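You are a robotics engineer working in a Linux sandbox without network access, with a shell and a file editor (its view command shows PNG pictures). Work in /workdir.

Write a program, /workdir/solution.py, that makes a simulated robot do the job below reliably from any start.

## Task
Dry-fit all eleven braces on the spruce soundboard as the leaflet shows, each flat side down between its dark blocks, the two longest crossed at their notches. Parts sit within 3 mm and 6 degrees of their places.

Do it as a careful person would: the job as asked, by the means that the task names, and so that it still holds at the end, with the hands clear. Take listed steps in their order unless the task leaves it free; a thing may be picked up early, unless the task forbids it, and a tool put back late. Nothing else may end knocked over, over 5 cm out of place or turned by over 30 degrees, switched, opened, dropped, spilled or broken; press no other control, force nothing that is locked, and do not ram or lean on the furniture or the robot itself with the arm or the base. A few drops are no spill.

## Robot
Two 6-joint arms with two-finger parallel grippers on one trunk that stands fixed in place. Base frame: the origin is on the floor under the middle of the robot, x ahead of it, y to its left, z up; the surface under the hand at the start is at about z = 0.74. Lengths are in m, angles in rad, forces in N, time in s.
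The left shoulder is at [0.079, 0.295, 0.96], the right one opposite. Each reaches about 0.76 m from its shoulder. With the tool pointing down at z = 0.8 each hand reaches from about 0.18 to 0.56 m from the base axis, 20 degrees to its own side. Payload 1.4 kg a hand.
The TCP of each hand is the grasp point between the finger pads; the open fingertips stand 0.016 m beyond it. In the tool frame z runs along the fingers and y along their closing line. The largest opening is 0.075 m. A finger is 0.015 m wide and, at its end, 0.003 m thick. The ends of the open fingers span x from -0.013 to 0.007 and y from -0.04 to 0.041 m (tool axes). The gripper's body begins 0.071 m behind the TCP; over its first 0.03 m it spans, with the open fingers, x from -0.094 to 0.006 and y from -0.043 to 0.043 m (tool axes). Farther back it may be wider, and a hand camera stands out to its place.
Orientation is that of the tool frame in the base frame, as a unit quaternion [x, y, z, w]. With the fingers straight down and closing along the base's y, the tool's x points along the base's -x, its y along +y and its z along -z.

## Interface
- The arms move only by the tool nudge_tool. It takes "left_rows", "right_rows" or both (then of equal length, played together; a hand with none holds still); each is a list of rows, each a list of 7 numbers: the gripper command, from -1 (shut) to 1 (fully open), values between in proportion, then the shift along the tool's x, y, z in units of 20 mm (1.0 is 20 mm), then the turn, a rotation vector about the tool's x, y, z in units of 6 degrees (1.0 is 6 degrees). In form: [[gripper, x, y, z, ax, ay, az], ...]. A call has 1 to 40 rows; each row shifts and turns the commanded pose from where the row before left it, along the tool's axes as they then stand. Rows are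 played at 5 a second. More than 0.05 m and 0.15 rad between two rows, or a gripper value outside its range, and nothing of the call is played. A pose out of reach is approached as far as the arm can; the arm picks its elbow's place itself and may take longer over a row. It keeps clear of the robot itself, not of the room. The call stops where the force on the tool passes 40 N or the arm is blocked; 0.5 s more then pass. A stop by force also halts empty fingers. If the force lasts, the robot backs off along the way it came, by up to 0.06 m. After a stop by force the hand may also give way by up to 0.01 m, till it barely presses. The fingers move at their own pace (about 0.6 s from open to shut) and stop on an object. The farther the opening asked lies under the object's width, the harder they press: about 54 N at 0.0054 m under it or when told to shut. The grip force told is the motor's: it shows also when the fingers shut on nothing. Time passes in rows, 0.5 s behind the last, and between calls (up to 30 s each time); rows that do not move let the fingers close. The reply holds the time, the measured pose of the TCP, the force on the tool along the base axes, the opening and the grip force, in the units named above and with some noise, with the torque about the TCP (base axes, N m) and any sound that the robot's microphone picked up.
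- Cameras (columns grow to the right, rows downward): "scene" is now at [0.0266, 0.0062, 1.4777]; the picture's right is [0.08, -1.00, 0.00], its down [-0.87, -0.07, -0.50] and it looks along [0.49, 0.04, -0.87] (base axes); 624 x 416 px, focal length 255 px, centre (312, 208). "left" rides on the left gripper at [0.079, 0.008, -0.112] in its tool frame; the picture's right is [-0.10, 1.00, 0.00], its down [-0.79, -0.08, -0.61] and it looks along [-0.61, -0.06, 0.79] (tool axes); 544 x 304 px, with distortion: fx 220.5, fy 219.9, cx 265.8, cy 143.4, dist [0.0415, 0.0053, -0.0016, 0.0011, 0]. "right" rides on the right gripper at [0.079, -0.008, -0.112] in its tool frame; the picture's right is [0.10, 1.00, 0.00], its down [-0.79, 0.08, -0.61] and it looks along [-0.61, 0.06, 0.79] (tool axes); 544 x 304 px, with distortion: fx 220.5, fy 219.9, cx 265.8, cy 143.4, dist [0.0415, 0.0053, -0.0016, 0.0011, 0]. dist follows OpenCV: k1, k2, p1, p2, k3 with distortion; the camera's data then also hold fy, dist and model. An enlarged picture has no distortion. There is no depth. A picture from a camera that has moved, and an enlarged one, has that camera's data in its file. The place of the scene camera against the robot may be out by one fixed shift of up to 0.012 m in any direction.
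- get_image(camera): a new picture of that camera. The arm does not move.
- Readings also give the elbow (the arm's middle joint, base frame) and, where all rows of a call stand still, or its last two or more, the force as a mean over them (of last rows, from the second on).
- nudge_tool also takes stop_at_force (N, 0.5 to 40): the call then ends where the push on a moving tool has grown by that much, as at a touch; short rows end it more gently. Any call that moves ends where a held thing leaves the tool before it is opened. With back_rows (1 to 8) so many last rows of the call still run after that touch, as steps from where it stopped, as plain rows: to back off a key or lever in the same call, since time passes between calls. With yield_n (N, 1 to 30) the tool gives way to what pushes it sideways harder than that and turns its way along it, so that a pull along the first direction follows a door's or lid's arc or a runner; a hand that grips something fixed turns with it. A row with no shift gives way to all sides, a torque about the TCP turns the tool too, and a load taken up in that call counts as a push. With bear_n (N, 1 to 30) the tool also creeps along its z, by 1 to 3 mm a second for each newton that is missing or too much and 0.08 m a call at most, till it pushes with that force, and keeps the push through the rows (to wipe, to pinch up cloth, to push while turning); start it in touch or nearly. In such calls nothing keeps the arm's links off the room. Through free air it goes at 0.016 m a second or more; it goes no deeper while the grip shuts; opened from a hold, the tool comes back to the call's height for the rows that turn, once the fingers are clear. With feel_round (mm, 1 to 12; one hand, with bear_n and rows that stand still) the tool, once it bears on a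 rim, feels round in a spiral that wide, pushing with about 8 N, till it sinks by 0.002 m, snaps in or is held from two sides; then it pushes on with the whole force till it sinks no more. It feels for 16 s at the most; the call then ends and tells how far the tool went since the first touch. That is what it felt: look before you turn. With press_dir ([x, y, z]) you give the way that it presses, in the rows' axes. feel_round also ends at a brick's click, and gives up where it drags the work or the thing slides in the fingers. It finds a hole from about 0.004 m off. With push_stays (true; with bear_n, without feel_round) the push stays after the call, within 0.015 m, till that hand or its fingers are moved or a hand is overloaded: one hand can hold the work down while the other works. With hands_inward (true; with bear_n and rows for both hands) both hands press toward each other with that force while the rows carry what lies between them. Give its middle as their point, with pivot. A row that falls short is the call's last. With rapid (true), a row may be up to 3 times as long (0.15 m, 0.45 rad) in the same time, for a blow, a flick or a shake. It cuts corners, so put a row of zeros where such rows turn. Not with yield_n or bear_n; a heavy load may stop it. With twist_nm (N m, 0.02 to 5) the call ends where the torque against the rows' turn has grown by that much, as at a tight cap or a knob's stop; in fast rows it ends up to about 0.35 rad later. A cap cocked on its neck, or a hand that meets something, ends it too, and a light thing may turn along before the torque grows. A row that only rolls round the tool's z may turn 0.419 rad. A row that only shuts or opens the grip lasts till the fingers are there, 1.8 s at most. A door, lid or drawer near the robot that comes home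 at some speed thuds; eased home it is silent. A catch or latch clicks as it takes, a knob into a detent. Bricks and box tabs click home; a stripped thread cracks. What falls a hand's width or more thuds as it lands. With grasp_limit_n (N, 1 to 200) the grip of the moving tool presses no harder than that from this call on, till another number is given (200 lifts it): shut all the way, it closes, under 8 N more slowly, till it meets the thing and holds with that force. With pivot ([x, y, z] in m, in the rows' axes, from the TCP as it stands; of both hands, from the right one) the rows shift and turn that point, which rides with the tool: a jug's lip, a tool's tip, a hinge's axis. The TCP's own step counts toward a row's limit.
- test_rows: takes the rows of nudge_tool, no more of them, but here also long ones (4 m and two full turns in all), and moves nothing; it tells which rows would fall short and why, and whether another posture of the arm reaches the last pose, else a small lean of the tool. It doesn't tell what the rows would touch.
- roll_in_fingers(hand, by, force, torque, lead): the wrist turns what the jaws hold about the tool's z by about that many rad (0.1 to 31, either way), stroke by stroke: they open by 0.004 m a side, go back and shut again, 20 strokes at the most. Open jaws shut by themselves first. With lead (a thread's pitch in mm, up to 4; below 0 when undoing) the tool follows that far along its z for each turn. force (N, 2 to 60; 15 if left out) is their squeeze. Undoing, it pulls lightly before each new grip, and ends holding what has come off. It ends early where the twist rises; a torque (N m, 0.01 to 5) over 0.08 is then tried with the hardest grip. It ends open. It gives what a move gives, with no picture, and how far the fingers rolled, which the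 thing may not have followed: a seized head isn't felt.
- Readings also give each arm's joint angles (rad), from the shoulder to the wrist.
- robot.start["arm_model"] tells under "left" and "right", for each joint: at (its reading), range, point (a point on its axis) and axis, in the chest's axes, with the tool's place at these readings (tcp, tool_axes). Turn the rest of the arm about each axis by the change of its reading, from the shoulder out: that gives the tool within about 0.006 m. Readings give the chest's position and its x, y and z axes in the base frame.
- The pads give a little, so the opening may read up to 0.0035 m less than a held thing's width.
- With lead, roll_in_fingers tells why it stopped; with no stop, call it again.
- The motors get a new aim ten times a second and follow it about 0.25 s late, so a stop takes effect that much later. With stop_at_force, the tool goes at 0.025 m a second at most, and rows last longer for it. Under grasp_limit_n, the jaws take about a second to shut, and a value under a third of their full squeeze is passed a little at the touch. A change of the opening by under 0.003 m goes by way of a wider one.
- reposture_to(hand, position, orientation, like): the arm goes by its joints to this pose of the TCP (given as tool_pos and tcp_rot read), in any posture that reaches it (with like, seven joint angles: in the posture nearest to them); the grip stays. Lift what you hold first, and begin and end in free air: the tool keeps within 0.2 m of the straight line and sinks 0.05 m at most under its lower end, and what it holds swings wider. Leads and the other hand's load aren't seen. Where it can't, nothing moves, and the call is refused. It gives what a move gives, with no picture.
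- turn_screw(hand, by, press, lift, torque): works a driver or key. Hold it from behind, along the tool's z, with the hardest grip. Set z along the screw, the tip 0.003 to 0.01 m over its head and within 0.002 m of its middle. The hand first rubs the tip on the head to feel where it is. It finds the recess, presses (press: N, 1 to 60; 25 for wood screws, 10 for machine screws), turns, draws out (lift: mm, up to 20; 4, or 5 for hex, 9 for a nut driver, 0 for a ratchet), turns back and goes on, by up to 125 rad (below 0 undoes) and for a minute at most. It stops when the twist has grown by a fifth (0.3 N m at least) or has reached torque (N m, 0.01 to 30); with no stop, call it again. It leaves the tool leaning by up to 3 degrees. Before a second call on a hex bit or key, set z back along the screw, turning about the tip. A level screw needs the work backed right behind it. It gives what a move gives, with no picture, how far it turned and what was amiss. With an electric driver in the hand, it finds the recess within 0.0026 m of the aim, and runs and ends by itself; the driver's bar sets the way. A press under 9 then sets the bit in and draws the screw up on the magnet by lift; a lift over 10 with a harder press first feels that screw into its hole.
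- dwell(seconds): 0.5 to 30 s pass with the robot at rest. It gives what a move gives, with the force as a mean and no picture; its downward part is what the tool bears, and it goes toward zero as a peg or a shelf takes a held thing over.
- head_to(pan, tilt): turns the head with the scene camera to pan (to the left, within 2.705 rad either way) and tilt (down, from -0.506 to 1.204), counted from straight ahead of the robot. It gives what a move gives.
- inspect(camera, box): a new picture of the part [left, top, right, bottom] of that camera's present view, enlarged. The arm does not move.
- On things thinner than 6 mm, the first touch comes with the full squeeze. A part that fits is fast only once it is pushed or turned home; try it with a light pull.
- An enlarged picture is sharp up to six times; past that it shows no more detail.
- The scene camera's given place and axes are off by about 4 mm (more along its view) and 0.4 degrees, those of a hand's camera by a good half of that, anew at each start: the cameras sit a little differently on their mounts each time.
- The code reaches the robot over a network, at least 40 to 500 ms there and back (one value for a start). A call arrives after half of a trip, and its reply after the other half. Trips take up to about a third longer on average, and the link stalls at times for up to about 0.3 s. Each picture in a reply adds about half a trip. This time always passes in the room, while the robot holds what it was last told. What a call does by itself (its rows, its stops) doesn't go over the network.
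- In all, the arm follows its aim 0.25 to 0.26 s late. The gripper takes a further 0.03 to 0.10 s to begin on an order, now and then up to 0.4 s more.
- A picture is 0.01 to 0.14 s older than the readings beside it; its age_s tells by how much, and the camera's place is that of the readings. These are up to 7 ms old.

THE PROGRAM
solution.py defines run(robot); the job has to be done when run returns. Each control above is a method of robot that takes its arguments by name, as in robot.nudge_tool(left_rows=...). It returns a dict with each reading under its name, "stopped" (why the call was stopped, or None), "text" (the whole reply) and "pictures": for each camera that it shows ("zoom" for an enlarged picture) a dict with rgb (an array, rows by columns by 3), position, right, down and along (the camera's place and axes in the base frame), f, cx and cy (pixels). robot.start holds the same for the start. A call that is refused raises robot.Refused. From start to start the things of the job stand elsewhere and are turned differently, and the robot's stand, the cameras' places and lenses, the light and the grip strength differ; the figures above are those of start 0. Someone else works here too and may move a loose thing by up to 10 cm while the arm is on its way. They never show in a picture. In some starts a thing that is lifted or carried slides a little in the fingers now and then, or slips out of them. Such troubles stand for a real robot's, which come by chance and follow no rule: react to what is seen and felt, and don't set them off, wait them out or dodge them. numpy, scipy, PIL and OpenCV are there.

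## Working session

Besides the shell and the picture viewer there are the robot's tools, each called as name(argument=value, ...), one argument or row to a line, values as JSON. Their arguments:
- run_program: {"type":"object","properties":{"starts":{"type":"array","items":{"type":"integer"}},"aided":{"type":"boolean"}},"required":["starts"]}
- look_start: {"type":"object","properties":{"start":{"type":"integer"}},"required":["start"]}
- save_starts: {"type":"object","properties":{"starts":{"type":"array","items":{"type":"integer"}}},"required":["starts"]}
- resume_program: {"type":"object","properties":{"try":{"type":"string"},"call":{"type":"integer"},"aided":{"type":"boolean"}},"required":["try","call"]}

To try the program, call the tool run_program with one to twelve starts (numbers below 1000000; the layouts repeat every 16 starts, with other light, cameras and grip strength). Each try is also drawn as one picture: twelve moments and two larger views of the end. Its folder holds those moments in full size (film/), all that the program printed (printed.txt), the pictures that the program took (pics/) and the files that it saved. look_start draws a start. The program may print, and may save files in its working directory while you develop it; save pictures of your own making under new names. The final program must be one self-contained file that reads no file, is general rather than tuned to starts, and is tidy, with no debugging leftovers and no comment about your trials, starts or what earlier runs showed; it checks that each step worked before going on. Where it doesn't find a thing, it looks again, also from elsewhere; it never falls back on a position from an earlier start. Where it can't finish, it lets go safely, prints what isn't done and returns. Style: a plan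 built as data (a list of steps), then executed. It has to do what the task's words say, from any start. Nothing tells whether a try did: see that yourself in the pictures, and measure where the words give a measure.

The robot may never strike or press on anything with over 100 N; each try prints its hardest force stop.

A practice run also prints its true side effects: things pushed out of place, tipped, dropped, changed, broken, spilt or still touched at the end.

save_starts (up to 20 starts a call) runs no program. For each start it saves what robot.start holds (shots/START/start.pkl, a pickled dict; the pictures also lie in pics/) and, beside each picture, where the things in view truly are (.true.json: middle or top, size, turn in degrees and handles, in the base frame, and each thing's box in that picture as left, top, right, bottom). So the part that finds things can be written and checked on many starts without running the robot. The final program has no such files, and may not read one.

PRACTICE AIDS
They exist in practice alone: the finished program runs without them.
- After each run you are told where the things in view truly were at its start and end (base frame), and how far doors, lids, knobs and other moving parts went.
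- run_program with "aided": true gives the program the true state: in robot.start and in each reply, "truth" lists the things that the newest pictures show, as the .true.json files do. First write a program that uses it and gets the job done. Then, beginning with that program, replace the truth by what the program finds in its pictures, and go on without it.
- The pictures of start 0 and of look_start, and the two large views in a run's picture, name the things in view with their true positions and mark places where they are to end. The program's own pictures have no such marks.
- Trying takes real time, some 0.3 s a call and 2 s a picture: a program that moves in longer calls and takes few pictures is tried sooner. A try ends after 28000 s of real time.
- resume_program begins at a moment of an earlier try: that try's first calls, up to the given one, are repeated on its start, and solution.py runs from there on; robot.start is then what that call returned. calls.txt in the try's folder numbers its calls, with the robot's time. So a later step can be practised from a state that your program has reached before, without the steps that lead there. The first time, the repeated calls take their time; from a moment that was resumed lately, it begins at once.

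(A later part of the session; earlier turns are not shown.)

View /workdir/dev/a.png

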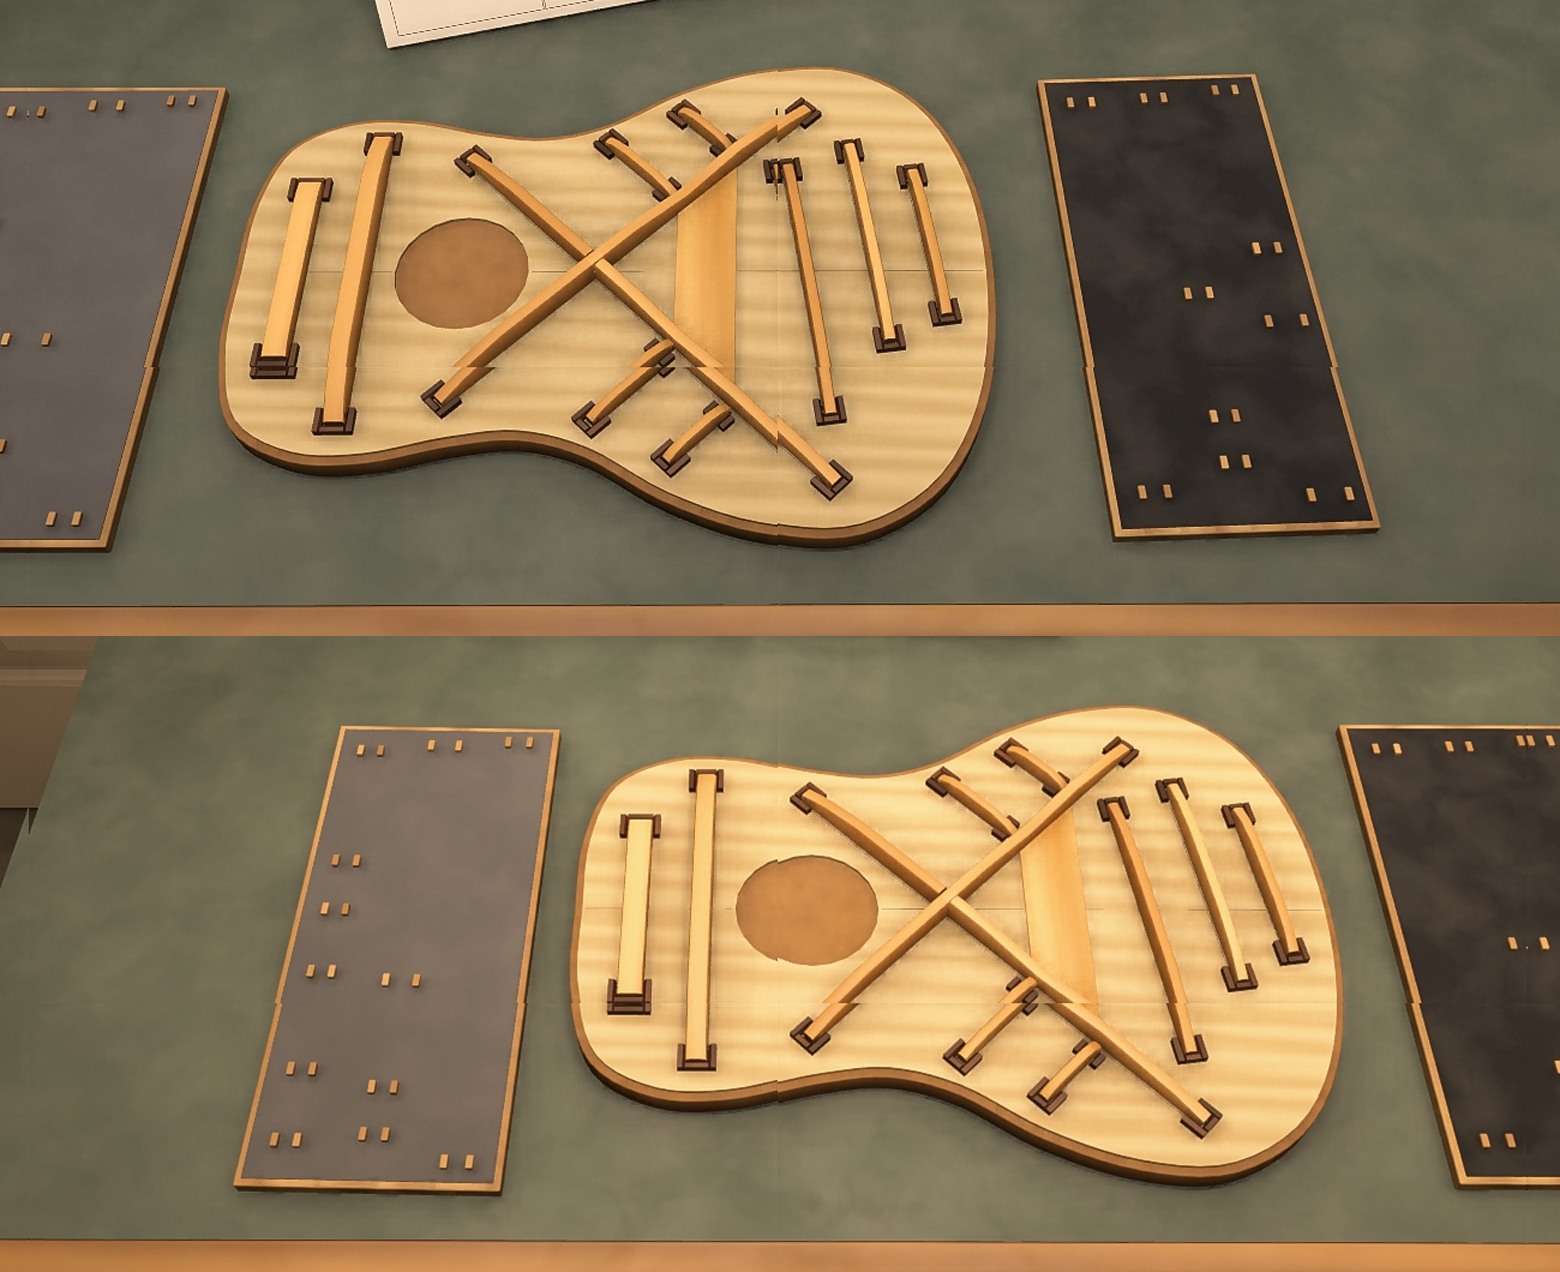

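```bash
cd /workdir && cat dev/hooks.py | head -120; grep -n "^ *69[0-9]\|^ *70[0-3]" runs/031_start149/log.txt | cut -c1-330
```

```text
# ======== dev hooks
import pickle, time, traceback
np.set_printoptions(precision=1, suppress=True, linewidth=200, sign=' ')
DEV = dict(n=0, fit=None, ws=None, truth=[], calls=0, t=0, al=[])
_fit = fit
def fit(S, r):
    DEV['fit'] = S
    return _fit(S, r)
_call = Link.call
def _call2(s, k, **kw):
    DEV['calls'] += 1
    r = _call(s, k, **kw)
    if r.get('truth'): DEV['truth'] = r['truth'] + [t for t in DEV['truth'] if DEV['calls'] - DEV.get('tc', 0) < 2 and not any(u['name'] == t['name'] and np.allclose(u['centre'], t['centre'], atol=.005) for u in r['truth'])]; DEV['tc'] = DEV['calls']
    DEV['t'] = r.get('time', DEV['t'])
    if k == 'inspect' and DEV.get('last') == kw and DEV.get('lk') == 'dwell': DEV['al'].append('w')
    if k != 'dwell': DEV['last'] = kw
    DEV['lk'] = k
    if k in ('nudge_tool', 'reposture_to'):
        odd = [l for l in r['text'].splitlines() if not l.startswith(('time', 'left_', 'right_', 'chest', 'head')) and 'joints allow' not in l and (r['stopped'] or 'stops so far' not in l)]
        key = ''.join(c for c in ' '.join(odd) if not c.isdigit())
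        if DEV.setdefault(key, 0) < 3 and odd or r['stopped']: log('TEXT', k, ' | '.join(odd)[:300])
        DEV[key] += 1
    return r
Link.call = _call2
def yaw_of(T): return math.atan2(T[1, 0], T[0, 0])
def log(*a):
    with open('log.txt', 'a') as f: print('%4d %4.0f' % (DEV['calls'], DEV['t']), *a, file=f)
def ends(shape, T, seat): return (apply(inv(seat) @ T, shape.ends) - shape.ends).ravel()[[0, 1, 4, 2, 5]] * 1e3
def nearest_seat(shape, T):
    return min((s for sl in LEAFLET_ORDER if sl.shape is shape for s in sl.seats(DEV['ws'].bench.soundboard)), key=lambda s: np.linalg.norm(offset(s, T)))
def keep(tag, S=None, extra=()):
    S = S or DEV['fit']; views = list(dict.fromkeys(s.view for s in S)); out = []
    for v in views + list(extra):
        out.append(dict(jpg=cv2.imencode('.jpg', v.rgb.astype('u1')[..., ::-1], [1, 94, cv2.IMWRITE_JPEG_SAMPLING_FACTOR, cv2.IMWRITE_JPEG_SAMPLING_FACTOR_444])[1], f=v.f, centre=v.centre, T=v.T, hidden=cv2.imencode('.png', v.hidden)[1], prior=v.camera.prior, info=v.camera.information,
                        S=[(getattr(s.shape, 'name', 'blocks'), s.body.T, s.points.astype('f4'), s.miss.astype('f4')) for s in S if s.view is v]))
    b = DEV['ws'].bench
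    with open('looks.pkl', 'ab') as f: pickle.dump(dict(call=DEV['calls'], tag=tag, views=out, board=b.soundboard, braces=[r.T for r in b.braces], truth=DEV['truth'], arms={h: (a.T, a.hold, a.model.mount, a.sense('finger_gap')) for h, a in DEV['ws'].arms.items()},
        models={h: (a.model.numbers, a.model.covariance, a.model.told_mount) for h, a in DEV['ws'].arms.items()} if tag == 'survey' else None, scene_error=b.scene_error, spruce={h: [np.median(c, 0)] for h, c in DEV['ws'].spruce.items() if c}), f)
    return ' '.join('%d/%d' % (s.hits().sum(), len(s.miss)) for s in S)
def hook(cls, name, before=None, after=None):
    f = getattr(cls, name)
    def g(*a, **k):
        c = before(*a) if before else None
        try: DEV['ret'] = None; DEV['ret'] = r = f(*a, **k); return r
        except Setback as e:
            if not hasattr(e, 'told'): e.told = 1; log('SETBACK', e)
            raise
        finally:
            if after:
                try: after(c, *a)
                except Exception as e: log('hook failed', name, repr(e))
    setattr(cls, name, g)
def dpick(p):
    G = inv(p.hold); return '%s%+.0f/%.0f q%d roll%.0f c%.1f' % (p.arm.hand[0].upper(), apply(G, PAD_POINT)[0] * 1e3, math.asin(-G[0, 2] * np.sign(G[0, 0])) / DEG, gripped_quarter(p.hold), np.linalg.norm(offset(G, p.grip)[3:]) / DEG, p.cost)
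def where(arm):
    if arm.load is None or DEV.get('seat') is None: return ''
    return 'ends %s' % ends(arm.load.shape, arm.T @ arm.hold, DEV['seat'])
hook(Workshop, '__init__', lambda w, r: DEV.update(ws=w))
hook(Workshop, 'pick_up', lambda w, b, p: (DEV.update(seat=None), log('== PICK', b.shape.name, dpick(p), b.T[:3, 3] * 1e3)))
hook(Workshop, 'hand_over', lambda w, g, T, p: (DEV.update(seat=T), log('== HANDOVER', dpick(p), T[:3, 3] * 1e3)))
hook(Workshop, 'insert', lambda w, a, T: (DEV.update(seat=T), log('== INSERT')))
hook(Workshop, 'lower', None, lambda c, *a: DEV['ret'] is not None and not DEV['ret'] and log('NOTDOWN'))
hook(Workshop, 'put_down', lambda w, a, T: (DEV.update(seat=T), log('== PUT', T[:3, 3] * 1e3)))
hook(Workshop, 'nudge', lambda w, b, a, s, e: log('== NUDGE', b.shape.name, apply(inv(b.T), apply(s, FINGERTIP)) * 1e3, (e - s)[:2, 3] * 1e3, 'at', b.T[:2, 3] * 1e3, 'yaw %.0f' % (yaw_of(b.T) / DEG), 'tilt %.0f' % (math.acos(-s[2, 2]) / DEG)))
hook(Workshop, 'search', lambda w, b: log('== SEARCH', b.shape.name))
hook(Workshop, 'calibrate', None, lambda c, w, a: log('calib', a.hand, len(a.model.samples), np.std([offset(a.model.camera(q, l)[0], s) for q, l, s, _ in a.model.samples], 0) * 1e3))
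hook(Workshop, 'close_on', lambda w, b, p, g: offset(g, p.arm.T), lambda c, w, b, p, g: log('  close: off', c[:3] * 1e3, 'gap %.1f of %.1f' % (p.arm.sense('finger_gap') * 1e3, p.width * 1e3), 'F', p.arm.sense('grasp_force')))
hook(Inspector, 'align', None, lambda c, i, v, r: DEV['al'].append('%.0f%%%d' % (100 * DEV['fit'][0].share(), len(DEV['fit'][0].miss))))
def al():
    s = ','.join(DEV['al']); DEV['al'] = []; return s
def tru(shape, T):
    c = [t for t in DEV['truth'] if t['name'] == shape.name]
    if not c: return ''
    t = min(c, key=lambda t: np.linalg.norm(t['centre'] - T[:3, 3])); z = apply(T, shape.corners)[:, 2] * 1e3
    return 'TRUE d%s t%d(%.0f)' % (np.round((apply(T, shape.middle) - t['centre']) * 1e3).astype(int), t['tilt'], math.acos(min(T[2, 2], 1)) / DEG)
def _ex(c, i, b, views):
    S = [s for s in DEV['fit'] if s.shape is b.shape]; T = S[0].body.T; e = ends(b.shape, T, nearest_seat(b.shape, T))
    log('  examine', al(), keep('examine'), '%.2f' % likeness(S[1:]), 'SEAT %s' % e if np.abs(e).max() < 30 else 'moved %s' % ends(b.shape, T, c), 'roll %.0f' % (offset(c, T)[3] / DEG), 'cam', (S[-1].view.T - views[-1].camera.prior)[:3, 3] * 1e3, tru(b.shape, T))
hook(Inspector, 'locate', lambda i, b, v: b.T, _ex)
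hook(Inspector, 'view_across', None, lambda *a: DEV.update(across=DEV['ret']))
def _lh(c, i, a):
    S = [s for s in DEV['fit'] if s.shape is a.load.shape]
    log('  inhand' if DEV['ret'] else 'UNSURE', al(), keep('inhand', extra=[] if DEV['across'].aligned else [DEV['across']]), S and '%.2f' % likeness(S[1:] or S), 'slid', ends(a.load.shape, a.hold, c), where(a), tru(a.load.shape, a.T @ a.hold))
    if np.abs(ends(a.load.shape, a.hold, c)).max() > 3.5: log('SLID', offset(c, a.hold) * [1e3, 1e3, 1e3, 57, 57, 57])
hook(Inspector, 'look_in_hand', lambda w, a: a.hold, _lh)
def _cr(c, a, goal, *r):
    if a.load is not None and DEV.get('seat') is not None: log('  creep', np.round(offset(DEV['seat'], goal @ a.hold)[:3] * 1e3).astype(int), where(a))
    if a.load is None and a.opening == 0: log('  tip', (apply(a.T, FINGERTIP) - apply(goal, FINGERTIP)) * 1e3)
hook(Arm, 'creep', None, _cr)
hook(Arm, 'home_in', lambda a, g, *r: (DEV['calls'], a.T), lambda c, a, g, *r: log('  home', DEV['calls'] - c[0], (c[1] - g)[:3, 3] * 1e3, (a.T - g)[:3, 3] * 1e3))
hook(Bench, 'find_braces', lambda b, v, s: DEV.update(over=v), lambda c, b, v, s: v.f < 1000 and log('  sought', keep('search', [Sighting(v, BLOCKS, Body(b.soundboard))]), [r.shape.name for r in b.missing()]))
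def _sv(c, w):
    b = w.bench; keep('survey', [Sighting(DEV['over'], BLOCKS, Body(b.soundboard))])
    log('survey', ''.join('X' if b.seated_in(s) else '.' for s in LEAFLET_ORDER), 'board', offset(c, b.soundboard)[[0, 1, 5]] * 1e3 if c is not None else b.soundboard[:2, 3] * 1e3, *(['MISSING', [r.shape.name for r in b.missing()]] if b.missing() else []))
    if c is not None and np.abs(offset(c, b.soundboard)[:2]).max() > .001: log('BOARD MOVED')
hook(Workshop, 'survey', lambda w: w.bench.soundboard, _sv)
_run = run
def run(robot):
    t0 = time.time()
    try: _run(robot)
    except Exception: log(traceback.format_exc()); print(traceback.format_exc()[-600:])
    print('end', DEV['t'], 'real %.0f cpu %.0f' % (time.time() - t0, time.process_time()))
135: 696 1339   examine 0%0,41%308,56%241 63/69 58/60 61/69 0.83 moved [-0.4 -0.6 -0.6  0.9  0.5] roll 0 cam [-0.   0.3  0.2] 
136: 699 1349   home 1 [ 1.  -1.   2.6] [ 0.9 -0.8  1. ]
137: 700 1351 TEXT nudge_tool stops so far: 1, the hardest at 40 N | stopped in row 1 (left hand): the force on the tool passed its limit at 40 N (the readings are from after the stop); the commanded pose is now the measured one
138: 700 1351 SETBACK stopped in row 1 (left hand): the force on the tool passed its limit at 40 N (the readings are from after the stop); the commanded pose is now the measured one
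139: 700 1351   close: off [-1.4 -0.8 -0.1] gap 5.3 of 6.0 F 55.6
```

```bash
cd /workdir && sed -n 1,335p src/e_arm.py
```

```text
# ---------------------------------------------------------------- the arms

class Setback(Exception):
    """A step did not go as planned; the job goes on from a fresh look at the table."""


class Rethink(Setback):
    """A closer look has overtaken the plan; the job goes on from what that look has shown."""


class Link:
    """The line to the robot, with its latest readings."""

    def __init__(self, robot):
        self.robot, self.readings, self.first_pictures = robot, dict(robot.start), robot.start["pictures"]

    def call(self, control, **arguments):
        try:
            reply = getattr(self.robot, control)(**arguments)
        except self.robot.Refused as refusal:
            raise Setback(f"{control} was refused: {refusal}") from refusal
        self.readings.update(reply)
        return reply


def camera_pose(picture):
    return pose(orthonormal(np.column_stack([picture["right"], picture["down"], picture["along"]])),
                picture["position"])


class ArmModel:
    """Where a hand truly is for given readings, learnt from its camera's views of the soundboard.

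    Its numbers, six to a row: the shoulder's pose error; for each joint its offset, its sag under load,
    its lag behind the command and its play under load; and the camera's pose error on its mount.
    """
    USUAL = np.array([[0, 0, 0, 0, -14, 0], [0, 0, 0, 0, 0, 0], [0, 0.8, 0, 5.2, 9.7, 0],
                      [-4, -0.7, 0, -0.5, -1.4, -0.9], [0, 0, 0, 1.5, 0, 3], [0, 0, 0, 0, 0, 0]]).ravel() * 1e-3
    SPREAD = np.array([[12, 10, 8, 6, 8, 10], [10, 10, 10, 40, 40, 50], [0.1, 0.4, 0.7, 1, 2, 5],
                       [1.5, 1, 1, 1, 1, 1], [0.1, 0.1, 0.1, 2, 2, 2], [2.5, 2.5, 4, 5, 4, 4]]).ravel() * 1e-3
    SCATTER = np.array([0.4, 0.4, 0.4, 1.5, 1.5, 1.5]) * 1e-3
    PLANNING, WORKING, PASSING = (0.07, 4 * MM), (0.025, MM), (0.02, -15 * MM)  # Least joint room and stretch left.
    NEARLY_STRAIGHT = 16 * MM  # With less stretch left, the hand strays from its readings and is slow to come to rest.

    def __init__(self, hand, mount):
        self.hand, self.told_mount = hand, mount
        self.shoulder = pose(None, SHOULDER_AT * [1, SIDE[hand], 1])
        self.forget()

    def forget(self):
        self.samples, self.covariance = [], np.diag(self.SPREAD ** 2)
        self.adopt(self.USUAL)

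    def adopt(self, numbers):
        self.numbers = numbers
        self.base = self.shoulder @ motion(numbers[:6]) @ inv(self.shoulder)
        self.per_joint = numbers[6:30].reshape(4, 6)
        self.mount = self.told_mount @ motion(numbers[30:])

    def causes(self, q, lead):
        torques = gravity_torques(*arm_frames(self.hand, q))
        return np.array([np.ones(6), torques, np.tanh(lead / 0.004), np.tanh(torques / 0.03)])

    def true_joints(self, q, lead=np.zeros(6)):
        return q + (self.per_joint * self.causes(q, lead)).sum(0)

    def tool(self, q, lead=np.zeros(6)):
        return self.base @ forward(self.hand, self.true_joints(q, lead))

    def joints_for(self, T):
        """The joint readings at which the tool truly has the pose T."""
        q = wanted = inverse(self.hand, inv(self.base) @ T)[0]
        for _ in range(2):
            q = q + wanted - self.true_joints(q)
        return q

    def strain(self, poses, margins=PLANNING):
        """For true tool poses: 0 where the arm is at ease, more near its limits, infinite beyond them."""
        q, stretch = inverse(self.hand, inv(self.base) @ poses)
        room = joint_room(q - self.per_joint[0])
        strain = np.clip(1 - room / 0.3, 0, 1) ** 2 + np.clip(1 - stretch / 0.025, 0, 1) ** 2
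        strain += 1.5 * np.clip(1 - stretch / self.NEARLY_STRAIGHT, 0, 1) ** 2
        room = np.min([room, 4 * off_trunk(poses), 1.3 + SIDE[self.hand] * q[..., 0], 2.67 - q[..., 2]], 0)
        return np.where((room > margins[0]) & (stretch > margins[1]), strain, np.inf)

    def camera(self, q, lead):
        """The camera's pose, and how it changes (in its own axes) with each of the model's numbers."""
        T, joints, axes = arm_frames(self.hand, self.true_joints(q, lead))
        C = T @ self.mount

        def twists(points, directions):
            return np.hstack([np.cross(directions, C[:3, 3] - points) @ C[:3, :3], directions @ C[:3, :3]]).T

        shifts = np.vstack([C[:3, :3].T, np.zeros((3, 3))])
        columns = [shifts, twists(self.shoulder[:3, 3], np.eye(3))]
        columns += [twists(joints, axes) * cause for cause in self.causes(q, lead)] + [np.eye(6)]
        return self.base @ C, np.hstack(columns)

    def doubt(self, q, lead):
        """The spread of the camera's predicted pose."""
        J = self.camera(q, lead)[1]
        return np.sqrt(np.diag(J @ self.covariance @ J.T) + self.SCATTER ** 2)

    def learn(self, q, lead, seen, covariance):
        self.samples.append((q, lead, seen, np.linalg.inv(covariance + np.diag(self.SCATTER ** 2))))
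        for _ in range(3):
            H, g = np.diag(self.SPREAD ** -2), (self.USUAL - self.numbers) / self.SPREAD ** 2
            for q, lead, seen, weight in self.samples:
                C, J = self.camera(q, lead)
                miss = offset(C, seen)
                weight = weight / math.sqrt(1 + (miss @ weight @ miss / 30))
                H, g = H + J.T @ weight @ J, g + J.T @ weight @ miss
            self.covariance = np.linalg.inv(H)
            self.adopt(self.numbers + self.covariance @ g)


class Arm:
    """One arm, moved by true poses of its tool."""
    ROW_UNITS = np.array([0.02] * 3 + [6 * DEG] * 3)
    SHAKE = np.array([0.45, 1.3, -1.3, 1.0, 0.8, 0.8])  # How a tremor that frees the joints is shared among them.
    TREMOR = 0.013
    MOST_URGE = np.array([0.008, 0.028, 0.016, 0.016, 0.012, 0.01])
    STIFFNESS = np.array([80, 80, 80, 10, 10, 10])  # N m per rad.
    WIDEST = 0.075
    CRUISE_Z = 0.80
    SQUEEZE = 25

    def __init__(self, link, hand):
        self.link, self.hand, side = link, hand, SIDE[hand]
        self.model = ArmModel(hand, inv(self.as_read()) @ camera_pose(link.first_pictures[hand]))
        self.command, self.random = self.as_read(), np.random.default_rng(0)
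        self.urge = np.zeros(6)  # What is added to the joints' commands against friction and weight.
        self.opening = self.WIDEST
        self.drift = np.eye(4)  # What the latest look adds to the model.
        self.load = self.hold = None  # The brace in the fingers, and its pose in the tool's axes.
        self.parking = pose(tool_turn(-0.3 * side, 0.8, -0.1 * side), (0.18, 0.57 * side, 0.94))

    def sense(self, name):
        return self.link.readings[f"{self.hand}_{name}"]

    def as_read(self):
        return pose(Rotation.from_quat(self.sense("tcp_rot")).as_matrix(), self.sense("tool_pos"))

    def state(self):
        """The joint readings, and how far the command is ahead of them."""
        q = inverse(self.hand, self.as_read())[0]
        return q, inverse(self.hand, self.command)[0] - q

    @property
    def T(self):
        return self.drift @ self.model.tool(*self.state())

    @property
    def aim(self):
        return self.drift @ self.model.tool(inverse(self.hand, self.command)[0] - self.urge)

    def joints_for(self, T):
        return self.model.joints_for(inv(self.drift) @ T)

    def solids(self):
        hand = [apply(self.T, solid) for solid in HAND_SOLIDS + finger_solids(self.sense("finger_gap"))]
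        limbs = limb_solids(self.hand, self.model.true_joints(*self.state()))
        return hand + [apply(self.model.base, solid) for solid in limbs]

    def load_solids(self):
        return [apply(self.T @ self.hold, solid) for solid in self.load.shape.solids] if self.load else []

    def limbs_at(self, T):
        """Points all over the arm, without its hand, when the tool has the pose T."""
        return apply(self.model.base, filled(limb_solids(self.hand, inverse(self.hand, inv(self.model.base) @ T)[0])))

    def bulk(self):
        """Points all over the hand and its load, in the tool's axes."""
        points = [filled(HAND_SOLIDS), *finger_solids(max(self.opening, 0.015))]
        if self.load is not None:
            points.append(apply(self.hold, np.vstack([self.load.shape.corners, self.load.shape.middles])))
        return np.vstack(points)

    def lifted(self, T):
        """The pose T, raised to where hand and load are clear of the work, even if the load should tilt a little."""
        overhang = np.linalg.norm(apply(self.hold, self.load.shape.ends), axis=1).max() if self.load else 0
        return shifted(T, max(self.CRUISE_Z + 0.2 * overhang - apply(T, self.bulk())[:, 2].min(), 0) * EZ)

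    def trust(self, camera):
        """Goes by the pose in which a look has found the hand's camera."""
        self.drift = camera.T @ inv(self.model.tool(*self.state()) @ self.model.mount)

    def anchor(self):
        """In free air: makes the pose that the robot holds as its command the one that is reckoned with here."""
        q = inverse(self.hand, self.command)[0]
        self.link.call("reposture_to", hand=self.hand, position=self.command[:3, 3].tolist(),
                       orientation=Rotation.from_matrix(self.command[:3, :3]).as_quat().tolist(),
                       like=[float(angle) for angle in joints_as_read(self.hand, q)])

    def play(self, joint_rows, **options):
        """Plays one row for each set of joint angles, or more where the step is too long for one."""
        joint_rows = np.clip(joint_rows, JOINT_LOW + 0.01, JOINT_HIGH - 0.01)
        stops = [self.command] + [forward(self.hand, q) for q in joint_rows]
        stops = [T for a, b in zip(stops, stops[1:]) for T in self.line(a, b, 0.036)]
        for first in range(0, len(stops), 40):
            rows, reached = [], self.command
            for T in stops[first:first + 40]:
                row = np.round(offset(reached, T) / self.ROW_UNITS, 2)
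                reached = reached @ motion(row * self.ROW_UNITS)
                rows.append([round(2 * self.opening / self.WIDEST - 1, 2), *row.tolist()])
            reply = self.link.call("nudge_tool", **{self.hand + "_rows": rows}, **options)
            if reply["stopped"] or "out of reach" in reply["text"]:
                self.command, self.urge = self.as_read(), np.zeros(6)
                raise Setback(reply["stopped"] or f"a pose was out of the {self.hand} arm's reach")
            self.command = reached

    def set_opening(self, opening):
        self.opening = float(opening)
        self.play([inverse(self.hand, self.command)[0]] * 5, grasp_limit_n=self.SQUEEZE)

    def relax(self):
        """Stops pressing on whatever the tool touches."""
        self.urge = np.zeros(6)
        self.play([self.state()[0]])

    def grips(self, width):
        """Whether the shut fingers hold something of that width."""
        return max(width - 4 * MM, 1.5 * MM) < self.sense("finger_gap") < width + 1.5 * MM

    def has_lost_load(self):
        return self.load is not None and (self.sense("finger_gap") < 1.5 * MM or self.opening > 0)

    def line(self, start, goal, pace):
        """Poses along the straight way, pace (m) apart."""
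        change = offset(start, goal)
        count = int(max(np.linalg.norm(change[:3]) / pace, np.linalg.norm(change[3:]) / (4 * pace))) + 1
        return [between(start, goal, (i + 1) / count) for i in range(count)]

    def follow(self, poses, tremor=0.0, more_urge=0.0):
        """Goes through poses. A tremor (rad) keeps the joints from sticking, so that they follow closely."""
        swings = np.outer(tremor * (-1.0) ** np.arange(len(poses)), self.SHAKE)
        self.play(np.array([self.joints_for(T) for T in poses]) + self.urge + more_urge + swings)

    def glide(self, goal, pace=0.015):
        self.follow(self.line(self.aim, goal, pace))

    def creep(self, goal, pace=MM, force=np.zeros(3), point=FINGERTIP):
        """Goes straight and slowly, under a slight tremor, while a point of the tool comes to push with a force."""
        T, joints, axes = arm_frames(self.hand, self.joints_for(goal))
        urge = np.cross(axes, apply(T, point) - joints) @ force / self.STIFFNESS
        start, count = self.aim, max(len(self.line(self.aim, goal, pace)), 4)
        parts = np.r_[np.linspace(0, 1, count + 1)[1:], np.ones(7)]
        self.follow([between(start, goal, part) for part in parts],
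                    self.TREMOR * np.r_[np.ones(count + 3), 0.75, 0.5, 0.25, 0], np.outer(parts, urge - self.urge))
        self.urge = urge

    def settle(self, goal):
        """Comes to rest on a pose in free air, under a tremor that dies away."""
        poses, self.urge = self.line(self.aim, goal, 0.01), np.zeros(6)
        self.follow(poses + [goal] * 16, np.r_[np.zeros(len(poses)), np.linspace(0.028, 0.006, 15), 0])

    def home_in(self, goal, within=0.8 * MM):
        """In free air: works off what the joints' friction has left of the way to a pose."""
        points = np.vstack([FINGERTIP] + ([apply(self.hold, self.load.shape.ends)] if self.load else []))
        for _ in range(8):
            miss = np.abs((apply(self.T, points) - apply(goal, points)) * [1, 1, 0.65]).max()
            if miss < within:
                return
            lag = self.joints_for(goal) - self.joints_for(self.T)
            self.urge = np.clip(self.urge + 0.8 * lag, -self.MOST_URGE, self.MOST_URGE)
            self.follow([goal] * 4, np.array([0.006, 0.005, 0.003, 0]))
            within *= 1.08
        if miss > 3 * MM:
            raise Setback(f"something holds up the {self.hand} hand")

    def swing(self, start, goal, detour):
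        """Poses of a level swing about the shoulder from start to goal, with a detour of the joints on the way."""
        q0, q1 = (inverse(self.hand, T)[0] for T in (start, goal))
        tilts = [pose(rot(-(q[0] + q[5]) * EZ) @ T[:3, :3]) for q, T in ((q0, start), (q1, goal))]
        bulk, poses = self.bulk(), []
        lows = [apply(T, bulk)[:, 2].min() for T in (start, goal)]
        for part in np.linspace(0, 1, int((np.abs(q1 - q0) + 3 * np.abs(detour)) @ [10, 8, 8, 3, 3, 6]) + 2):
            q, out = q0 + part * (q1 - q0), min(1.0, 2 * math.sin(math.pi * part))
            R = rot((q[0] + q[5]) * EZ) @ between(*tilts, part)[:3, :3]
            T = pose(R, apply(forward(self.hand, q), WRIST_IN_TOOL) - R @ WRIST_IN_TOOL)
            T = forward(self.hand, inverse(self.hand, T)[0] + out * detour)
            short = np.interp(part, (0, 1), lows) - apply(T, bulk)[:, 2].min()
            poses.append(shifted(T, (max(short, 0) if detour.any() else short) * EZ))
        return [start] + poses[1:-1] + [goal]

    def travel(self, goal, ground, other=None):
        """Goes up, across and down to a pose, clear of what stands on the table and of the other arm, if given."""
        self.drift = np.eye(4)
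        start, end, bulk = self.lifted(self.aim), self.lifted(goal), self.bulk()
        neighbour = other and cKDTree(np.vstack([apply(other.T, other.bulk()), other.limbs_at(other.T)]))

        def is_clear(poses):
            points = apply_each(poses, bulk)
            clear = self.model.strain(poses, ArmModel.PASSING) < np.inf
            clear &= (points[..., 2] > ground.at(points) + 0.01).all(1)
            if neighbour:
                clear &= neighbour.query(points, distance_upper_bound=0.02)[0].min(1) > 0.015
            return clear[1:-1].all()

        for size in np.linspace(0, 1, 400):
            across = self.swing(start, end, self.random.normal(size=6) * math.sqrt(size) * (0, 0.5, 0.5, 0.4, 0.3, 0.6))
            if is_clear(np.array(across)):
                stops, self.urge = [self.aim] + across + [goal], np.zeros(6)
                paces = [0.01] + [0.02 if self.load else 0.03] * (len(across) - 1) + [0.012]
                self.follow([T for a, b, pace in zip(stops, stops[1:], paces) for T in self.line(a, b, pace)])
                return
        raise Setback(f"no clear way for the {self.hand} arm")

    def rise(self):
        """Goes straight up, slowly at first, till hand and load are clear."""
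        start, self.urge = self.aim, np.zeros(6)
        top = self.lifted(start)
        if top[2, 3] > start[2, 3] + 0.02:
            self.follow(self.line(start, shifted(start, 0.022 * EZ), 2 * MM), self.TREMOR)
        self.glide(top, 8 * MM)

    def park(self, ground):
        """Goes out of the other arm's way and of the scene camera's view, to where its camera sees the soundboard."""
        if distance(self.T, self.lifted(self.parking), 1.0) > 0.1:
            self.opening = 0.0 if self.load else 0.03
            self.travel(self.lifted(self.parking), ground)
            self.anchor()


# ---------------------------------------------------------------- the cameras

class Eyes:
    """Takes pictures and marks in them what the robot itself hides."""
    TABLE = box((0.17, -0.76, TABLE_Z), (0.9, 0.76, TABLE_Z))

    def __init__(self, link, arms, bench):
        self.link, self.arms, self.bench = link, arms, bench
        self.wide = None
```

```bash
cd /workdir && python3 - <<'EOF'
for s in (213,216,217,218):
    L=[l.split() for l in open(f'runs/032_start{s}/calls.txt')]
    L=[l for l in L if len(l)>=4 and l[0].isdigit()]
    n=[l[3] for l in L]
    pic=0
    for i in range(len(n)-3):
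        if n[i] in('inspect','get_image','head_to'): pic+=1
        if n[i]=='reposture_to' and ('reposture_to' in n[i+2:i+4]) and n[i+1]=='nudge_tool': print(s,L[i][:2],pic,[(l[1],l[3][:3]) for l in L[i-8:i+1]])
EOF
ls runs/032_start213/pics | head -8; grep -h "close:" runs/0{24,26,31}_start*/log.txt | awk '{print int($NF/5)*5}' | sort -n | uniq -c; grep -l "passed its" runs/0{24,26,31}_start*/log.txt; for r in 024_start85 024_start101 024_start69 026_start117 026_start133 031_start149; do [ -f runs/$r/log.txt ] && echo $r && grep -A4 "PICK long finger" runs/$r/log.txt | grep -e PICK -e close | cut -c1-120; done
```

```text
213 ['4', '3.5'] 2 []
213 ['6', '9.5'] 2 []
213 ['621', '1299.6'] 257 [('1280.0', 'ins'), ('1288.6', 'nud'), ('1288.8', 'ins'), ('1290.2', 'dwe'), ('1294.2', 'nud'), ('1294.4', 'ins'), ('1295.8', 'dwe'), ('1298.7', 'nud'), ('1299.6', 'rep')]
213 ['623', '1301.5'] 257 [('1288.8', 'ins'), ('1290.2', 'dwe'), ('1294.2', 'nud'), ('1294.4', 'ins'), ('1295.8', 'dwe'), ('1298.7', 'nud'), ('1299.6', 'rep'), ('1300.6', 'nud'), ('1301.5', 'rep')]
213 ['700', '1447.5'] 291 [('1429.2', 'nud'), ('1429.5', 'ins'), ('1430.8', 'dwe'), ('1436.0', 'nud'), ('1440.3', 'nud'), ('1442.0', 'nud'), ('1445.0', 'nud'), ('1446.5', 'nud'), ('1447.5', 'rep')]
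213 ['702', '1449.4'] 291 [('1430.8', 'dwe'), ('1436.0', 'nud'), ('1440.3', 'nud'), ('1442.0', 'nud'), ('1445.0', 'nud'), ('1446.5', 'nud'), ('1447.5', 'rep'), ('1448.4', 'nud'), ('1449.4', 'rep')]
216 ['4', '2.9'] 2 []
216 ['7', '13.4'] 2 []
216 ['252', '504.3'] 100 [('488.7', 'nud'), ('492.5', 'nud'), ('493.9', 'nud'), ('496.5', 'nud'), ('499.5', 'nud'), ('501.6', 'nud'), ('502.7', 'nud'), ('503.5', 'nud'), ('504.3', 'rep')]
216 ['254', '505.9'] 100 [('493.9', 'nud'), ('496.5', 'nud'), ('499.5', 'nud'), ('501.6', 'nud'), ('502.7', 'nud'), ('503.5', 'nud'), ('504.3', 'rep'), ('505.1', 'nud'), ('505.9', 'rep')]
217 ['4', '3.0'] 2 []
217 ['7', '14.2'] 2 []
217 ['662', '1229.6'] 270 [('1216.9', 'nud'), ('1218.3', 'nud'), ('1219.7', 'nud'), ('1222.1', 'nud'), ('1225.2', 'nud'), ('1226.8', 'nud'), ('1228.0', 'nud'), ('1228.8', 'nud'), ('1229.6', 'rep')]
217 ['664', '1231.3'] 270 [('1219.7', 'nud'), ('1222.1', 'nud'), ('1225.2', 'nud'), ('1226.8', 'nud'), ('1228.0', 'nud'), ('1228.8', 'nud'), ('1229.6', 'rep'), ('1230.4', 'nud'), ('1231.3', 'rep')]
218 ['4', '3.0'] 2 []
218 ['6', '12.9'] 2 []
218 ['126', '264.2'] 53 [('239.8', 'dwe'), ('244.7', 'nud'), ('249.3', 'nud'), ('251.7', 'nud'), ('254.7', 'nud'), ('256.9', 'nud'), ('262.6', 'nud'), ('263.4', 'nud'), ('264.2', 'rep')]
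218 ['128', '265.8'] 53 [('249.3', 'nud'), ('251.7', 'nud'), ('254.7', 'nud'), ('256.9', 'nud'), ('262.6', 'nud'), ('263.4', 'nud'), ('264.2', 'rep'), ('265.0', 'nud'), ('265.8', 'rep')]
218 ['216', '425.8'] 90 [('418.1', 'nud'), ('421.3', 'dwe'), ('421.4', 'ins'), ('422.5', 'dwe'), ('422.6', 'ins'), ('422.9', 'ins'), ('424.0', 'dwe'), ('425.0', 'nud'), ('425.8', 'rep')]
218 ['269', '529.2'] 107 [('521.7', 'nud'), ('524.9', 'dwe'), ('524.9', 'ins'), ('526.1', 'dwe'), ('526.2', 'ins'), ('526.4', 'ins'), ('527.5', 'dwe'), ('528.4', 'nud'), ('529.2', 'rep')]
000_left.json
000_left.png
000_right.json
000_right.png
000_scene.json
000_scene.png
002_scene.json
002_scene.png
      6 0
    180 20
    240 25
     36 30
     35 35
     25 40
     10 45
      2 50
      1 55
runs/024_start101/log.txt
runs/024_start85/log.txt
runs/031_start149/log.txt
024_start85
 703 1338 == PICK long finger brace L-0/44 q0 roll0 c0.6 [ 398.2  487.2  750. ]
 713 1366   close: off [-0.4  0.7 -1.7] gap 5.3 of 6.0 F 23.9
 757 1436 == PICK long finger brace L+3/14 q0 roll0 c0.1 [ 488.3  474.3  750.2]
 769 1469   close: off [ 0.6  1.  -0. ] gap 5.7 of 6.0 F 24.0
024_start101
 808 1565 == PICK long finger brace L-0/44 q0 roll0 c0.6 [ 393.8  489.1  750. ]
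 819 1593   close: off [ 0.8  0.1 -0.4] gap 5.4 of 6.0 F 23.8
 865 1663 == PICK long finger brace L+3/0 q0 roll0 c0.0 [ 484.3  476.1  749.6]
 876 1695   close: off [ 0.4  0.2 -1.4] gap 5.8 of 6.0 F 24.4
026_start117
 643 1333 == PICK long finger brace L-0/44 q0 roll0 c0.6 [ 390.7  476.6  750. ]
 653 1364   close: off [-0.5  0.  -1.3] gap 5.5 of 6.0 F 24.1
 697 1440 == PICK long finger brace L+3/14 q0 roll0 c0.1 [ 480.8  464.4  750.2]
 710 1483   close: off [-0.4  0.7 -0.6] gap 5.7 of 6.0 F 24.2
026_start133
 678 1481 == PICK long finger brace L-0/44 q0 roll0 c0.6 [ 398.3  492.6  750. ]
 688 1514   close: off [ 0.2 -1.  -0.9] gap 5.5 of 6.0 F 23.7
 732 1594 == PICK long finger brace L+3/14 q0 roll0 c0.1 [ 488.5  479.4  750.2]
 744 1631   close: off [ 0.1 -0.7  0.4] gap 5.7 of 6.0 F 23.8
031_start149
 689 1324 == PICK long finger brace L-0/44 q0 roll0 c0.6 [ 397.   492.1  750. ]
 715 1365 == PICK long finger brace L+3/44 q0 roll0 c0.7 [ 487.1  479.6  750.2]
 725 1400   close: off [-0.5  1.  -1.5] gap 5.3 of 6.0 F 23.4
 772 1480 == PICK long finger brace L+6/0 q1 roll0 c0.1 [ 396.5  554.9  743. ]
 785 1524   close: off [-1.2  0.5 -0.2] gap 11.0 of 12.0 F 24.6
 825 1611 == PICK long finger brace L+0/0 q0 roll0 c0.0 [ 333.3   29.6  740. ]
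 837 1645   close: off [-0.5  0.5 -1.3] gap 5.7 of 6.0 F 24.0
```

```bash
cd /workdir && cp solution.py /tmp/solution_032.py && cat > solution.py <<'EOF'
import numpy as np, cv2
def show(tag, r):
    print(tag, r.get('stopped'), {k[5:]: r[k] for k in r if k.startswith('left_') and 'elbow' not in k})
def run(robot):
    show('start', robot.start)
    r = robot.dwell(seconds=0.5); show('dwell', r)
    a = robot.inspect(camera='left', box=[150, 60, 400, 200])['pictures']['zoom']['rgb']
    r = robot.nudge_tool(left_rows=[[-1, 0, 0, 0, 0, 0, 0]] * 5, grasp_limit_n=25); show('shut', r)
    r = robot.dwell(seconds=0.5); show('dwell', r)
    b = robot.inspect(camera='left', box=[150, 60, 400, 200])['pictures']['zoom']['rgb']
    cv2.imwrite('pair.png', cv2.resize(np.vstack([a, b])[..., ::-1].astype('u1'), None, fx=1.8, fy=1.8, interpolation=cv2.INTER_CUBIC))
EOF
sed -n '692,701p' runs/032_start213/calls.txt
```

```text
692 1429.2 s nudge_tool
693 1429.5 s inspect
694 1430.8 s dwell
695 1436.0 s nudge_tool
696 1440.3 s nudge_tool
697 1442.0 s nudge_tool
698 1445.0 s nudge_tool
699 1446.5 s nudge_tool
700 1447.5 s reposture_to
701 1448.4 s nudge_tool
```

resume_program(
  try="032_start213",
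  call=696,
)

```text
start 213: the program ran to its end; ended at 1445 s after 5 calls; force stops 1, the hardest at 40 N; side effects: br finger a1 is still touched; picture: runs/033_start213/film.png
truly, at the start (base frame, m): long cross brace middle [0.5, 0.389, 0.758], turned 0.0 degrees; thick shoulder bar middle [0.39, 0.534, 0.748], turned -9.0 degrees; short finger brace middle [0.373, 0.437, 0.756], turned -178.0 degrees; short tone bar middle [0.765, 0.442, 0.746], turned -77.0 degrees; long finger brace middle [0.478, 0.472, 0.756], turned 22.0 degrees; long finger brace middle [0.388, 0.485, 0.756], turned 0.0 degrees; short cross brace middle [0.505, -0.198, 0.758], turned 2.0 degrees; long tone bar middle [0.695, -0.244, 0.755], turned -20.0 degrees; short finger brace middle [0.394, -0.228, 0.756], turned 175.0 degrees; medium tone bar middle [0.434, -0.366, 0.753], turned -66.0 degrees; flat neck graft middle [0.573, -0.334, 0.75], turned 171.0 degrees; black brace board middle [0.507, -0.246, 0.747], turned -88.0 degrees; grey brace board middle [0.5, 0.437, 0.747], turned -90.0 degrees
truly, at the end (base frame, m): long cross brace middle [0.48, 0.084, 0.768], turned -135.0 degrees; thick shoulder bar middle [0.505, 0.248, 0.768], turned 0.0 degrees; short finger brace middle [0.373, 0.437, 0.756], turned -178.0 degrees; short tone bar middle [0.524, -0.086, 0.766], turned -172.0 degrees; long finger brace middle [0.478, 0.472, 0.756], turned 22.0 degrees; long finger brace middle [0.391, 0.486, 0.758], turned 0.0 degrees; short cross brace middle [0.524, 0.09, 0.768], turned -45.0 degrees; long tone bar middle [0.496, -0.013, 0.767], turned 8.0 degrees; short finger brace middle [0.394, -0.228, 0.756], turned 175.0 degrees; medium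 tone bar middle [0.525, -0.05, 0.767], turned 8.0 degrees; flat neck graft middle [0.505, 0.288, 0.764], turned 0.0 degrees; grey brace board middle [0.5, 0.437, 0.747], turned -90.0 degrees; spruce soundboard middle [0.505, 0.1, 0.752], turned -90.0 degrees
start None {'tool_pos': [0.3804, 0.4846, 0.7672], 'tcp_rot': [0.0, 0.928, 0.005, 0.373], 'ft_force': [0.0, -1.3, 0.1], 'ft_torque': [0.02, -0.04, -0.01], 'finger_gap': 0.0254, 'grasp_force': 0.0, 'joint angles': [-0.658, 0.447, 0.0, 2.436, -0.396, 1.143, -0.51]}
dwell None {'tool_pos': [0.3802, 0.4849, 0.7672], 'tcp_rot': [0.0, 0.928, 0.005, 0.373], 'ft_force': [-0.5, -0.2, 0.0], 'mean force': [0.08, -0.27, 0.22], 'ft_torque': [0.02, 0.01, 0.01], 'finger_gap': 0.0254, 'grasp_force': 0.0, 'joint angles': [-0.658, 0.447, 0.0, 2.436, -0.396, 1.141, -0.511]}
shut stopped in row 1 (left hand): the force on the tool passed its limit at 40 N (the readings are from after the stop); the commanded pose is now the measured one {'tool_pos': [0.3844, 0.4862, 0.7712], 'tcp_rot': [0.003, 0.924, 0.008, 0.381], 'ft_force': [1.0, 0.5, -0.5], 'mean force': [-0.37, -0.35, 0.84], 'ft_torque': [-0.01, -0.02, -0.04], 'finger_gap': 0.0052, 'grasp_force': 55.7, 'joint angles': [-0.656, 0.44, 0.0, 2.435, -0.407, 1.136, -0.51]}
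dwell None {'tool_pos': [0.3837, 0.4873, 0.7709], 'tcp_rot': [0.002, 0.925, 0.008, 0.38], 'ft_force': [-0.6, -1.1, -0.5], 'mean force': [-0.05, -0.52, 0.42], 'ft_torque': [0.05, 0.0, 0.04], 'finger_gap': 0.0055, 'grasp_force': 23.5, 'joint angles': [-0.66, 0.442, 0.0, 2.435, -0.405, 1.136, -0.511]}
```

```bash
cd /workdir && cp solution.py dev/probe_close.py && cp /tmp/solution_032.py solution.py && wc -l solution.py && cmp solution.py runs/032_start213/solution.py && ls runs/033_start213
```

```text
2399 solution.py
calls.txt
film
film.png
pair.png
pics
printed.txt
solution.py
```

View /workdir/runs/033_start213/pair.png

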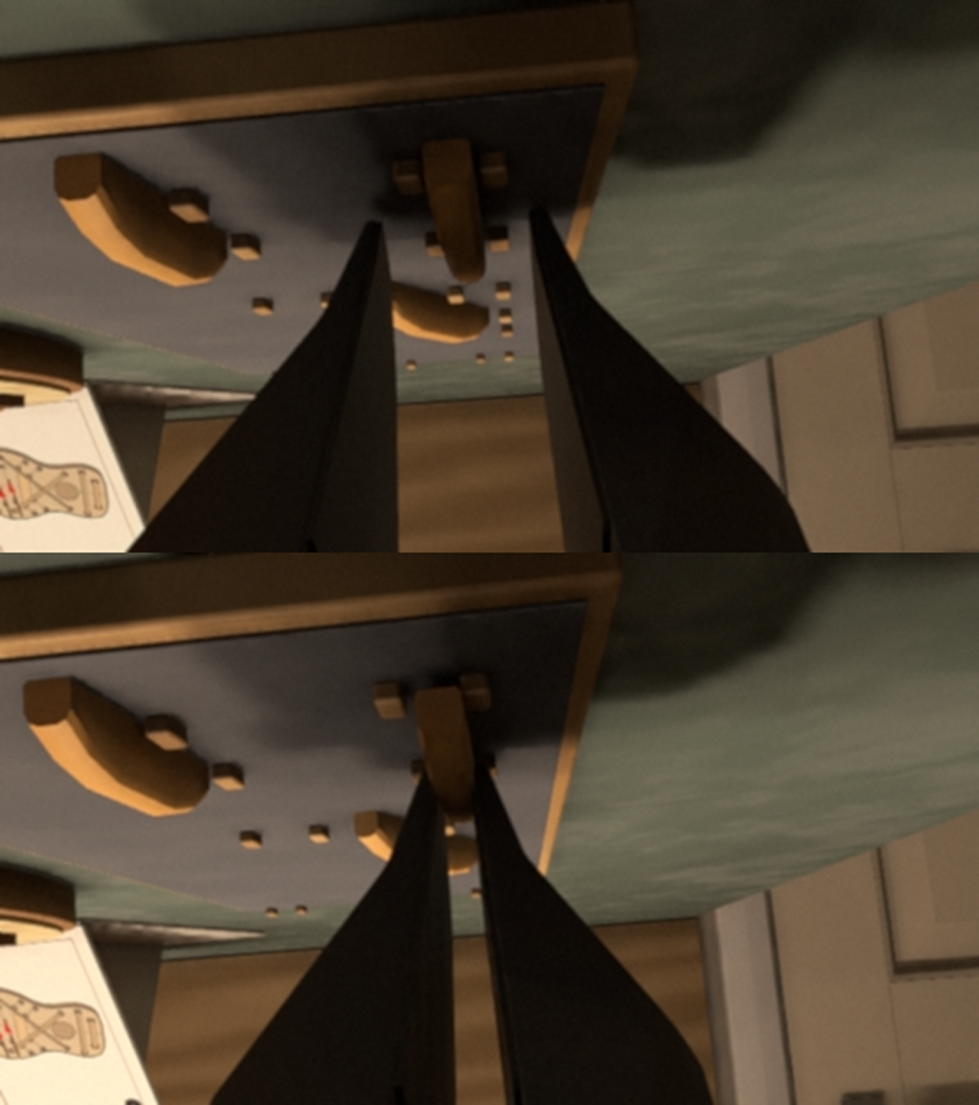

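```bash
cd /workdir && cat > solution.py <<'EOF'
import numpy as np, cv2
def show(tag, r):
    print(tag, (r.get('stopped') or '')[:40], *[r['left_' + k] for k in ('tool_pos', 'ft_force', 'finger_gap', 'grasp_force')])
def run(robot):
    show('start', robot.start); ims = []
    for gap in (0.021, 0.017, 0.013, 0.009, 0.0):
        r = robot.nudge_tool(left_rows=[[round(2 * gap / 0.075 - 1, 2), 0, 0, 0, 0, 0, 0]] * 3, grasp_limit_n=25); show(gap, r)
        ims.append(robot.inspect(camera='left', box=[220, 80, 320, 136])['pictures']['zoom']['rgb'])
    ims.append(robot.get_image(camera='right')['pictures']['right']['rgb'])
    ims = [cv2.resize(np.asarray(i, 'u1'), (544, 304)) for i in ims]
    cv2.imwrite('pair.png', np.clip(np.vstack([np.hstack(ims[:3]), np.hstack(ims[3:])])[..., ::-1] * 1.9, 0, 255).astype('u1'))
EOF
```

```text
(no output)
```

resume_program(
  try="032_start213",
  call=696,
)

```text
start 213: the program ran to its end; ended at 1450 s after 11 calls; force stops 0; side effects: br finger a1 is still touched; picture: runs/034_start213/film.png
truly, at the start (base frame, m): long cross brace middle [0.5, 0.389, 0.758], turned 0.0 degrees; thick shoulder bar middle [0.39, 0.534, 0.748], turned -9.0 degrees; short finger brace middle [0.373, 0.437, 0.756], turned -178.0 degrees; short tone bar middle [0.765, 0.442, 0.746], turned -77.0 degrees; long finger brace middle [0.478, 0.472, 0.756], turned 22.0 degrees; long finger brace middle [0.388, 0.485, 0.756], turned 0.0 degrees; short cross brace middle [0.505, -0.198, 0.758], turned 2.0 degrees; long tone bar middle [0.695, -0.244, 0.755], turned -20.0 degrees; short finger brace middle [0.394, -0.228, 0.756], turned 175.0 degrees; medium tone bar middle [0.434, -0.366, 0.753], turned -66.0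 degrees; flat neck graft middle [0.573, -0.334, 0.75], turned 171.0 degrees; black brace board middle [0.507, -0.246, 0.747], turned -88.0 degrees; grey brace board middle [0.5, 0.437, 0.747], turned -90.0 degrees
truly, at the end (base frame, m): long cross brace middle [0.48, 0.084, 0.768], turned -135.0 degrees; thick shoulder bar middle [0.505, 0.248, 0.768], turned 0.0 degrees; short finger brace middle [0.373, 0.437, 0.756], turned -178.0 degrees; short tone bar middle [0.524, -0.086, 0.766], turned -172.0 degrees; long finger brace middle [0.478, 0.472, 0.756], turned 22.0 degrees; long finger brace middle [0.388, 0.484, 0.756], turned 0.0 degrees; short cross brace middle [0.524, 0.09, 0.768], turned -45.0 degrees; long tone bar middle [0.496, -0.013, 0.767], turned 8.0 degrees; short finger brace middle [0.394, -0.228, 0.756], turned 175.0 degrees; medium tone bar middle [0.525, -0.05, 0.767], turned 8.0 degrees; flat neck graft middle [0.505, 0.288, 0.764], turned 0.0 degrees; grey brace board middle [0.5, 0.437, 0.747], turned -90.0 degrees; spruce soundboard middle [0.505, 0.1, 0.752], turned -90.0 degrees
start  [0.3804, 0.4846, 0.7672] [0.0, -1.3, 0.1] 0.0254 0.0
0.021  [0.3802, 0.4849, 0.7672] [-0.5, -0.2, -0.1] 0.0215 0.0
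0.017  [0.3801, 0.4851, 0.7672] [0.6, 0.2, -0.2] 0.0166 0.1
0.013  [0.3803, 0.4849, 0.7672] [-0.2, -0.6, -0.9] 0.0134 0.2
0.009  [0.3802, 0.4854, 0.7675] [0.4, -0.9, 0.6] 0.0089 0.1
0.0  [0.3803, 0.4853, 0.7675] [-0.2, -0.4, 0.3] 0.0054 23.8
```

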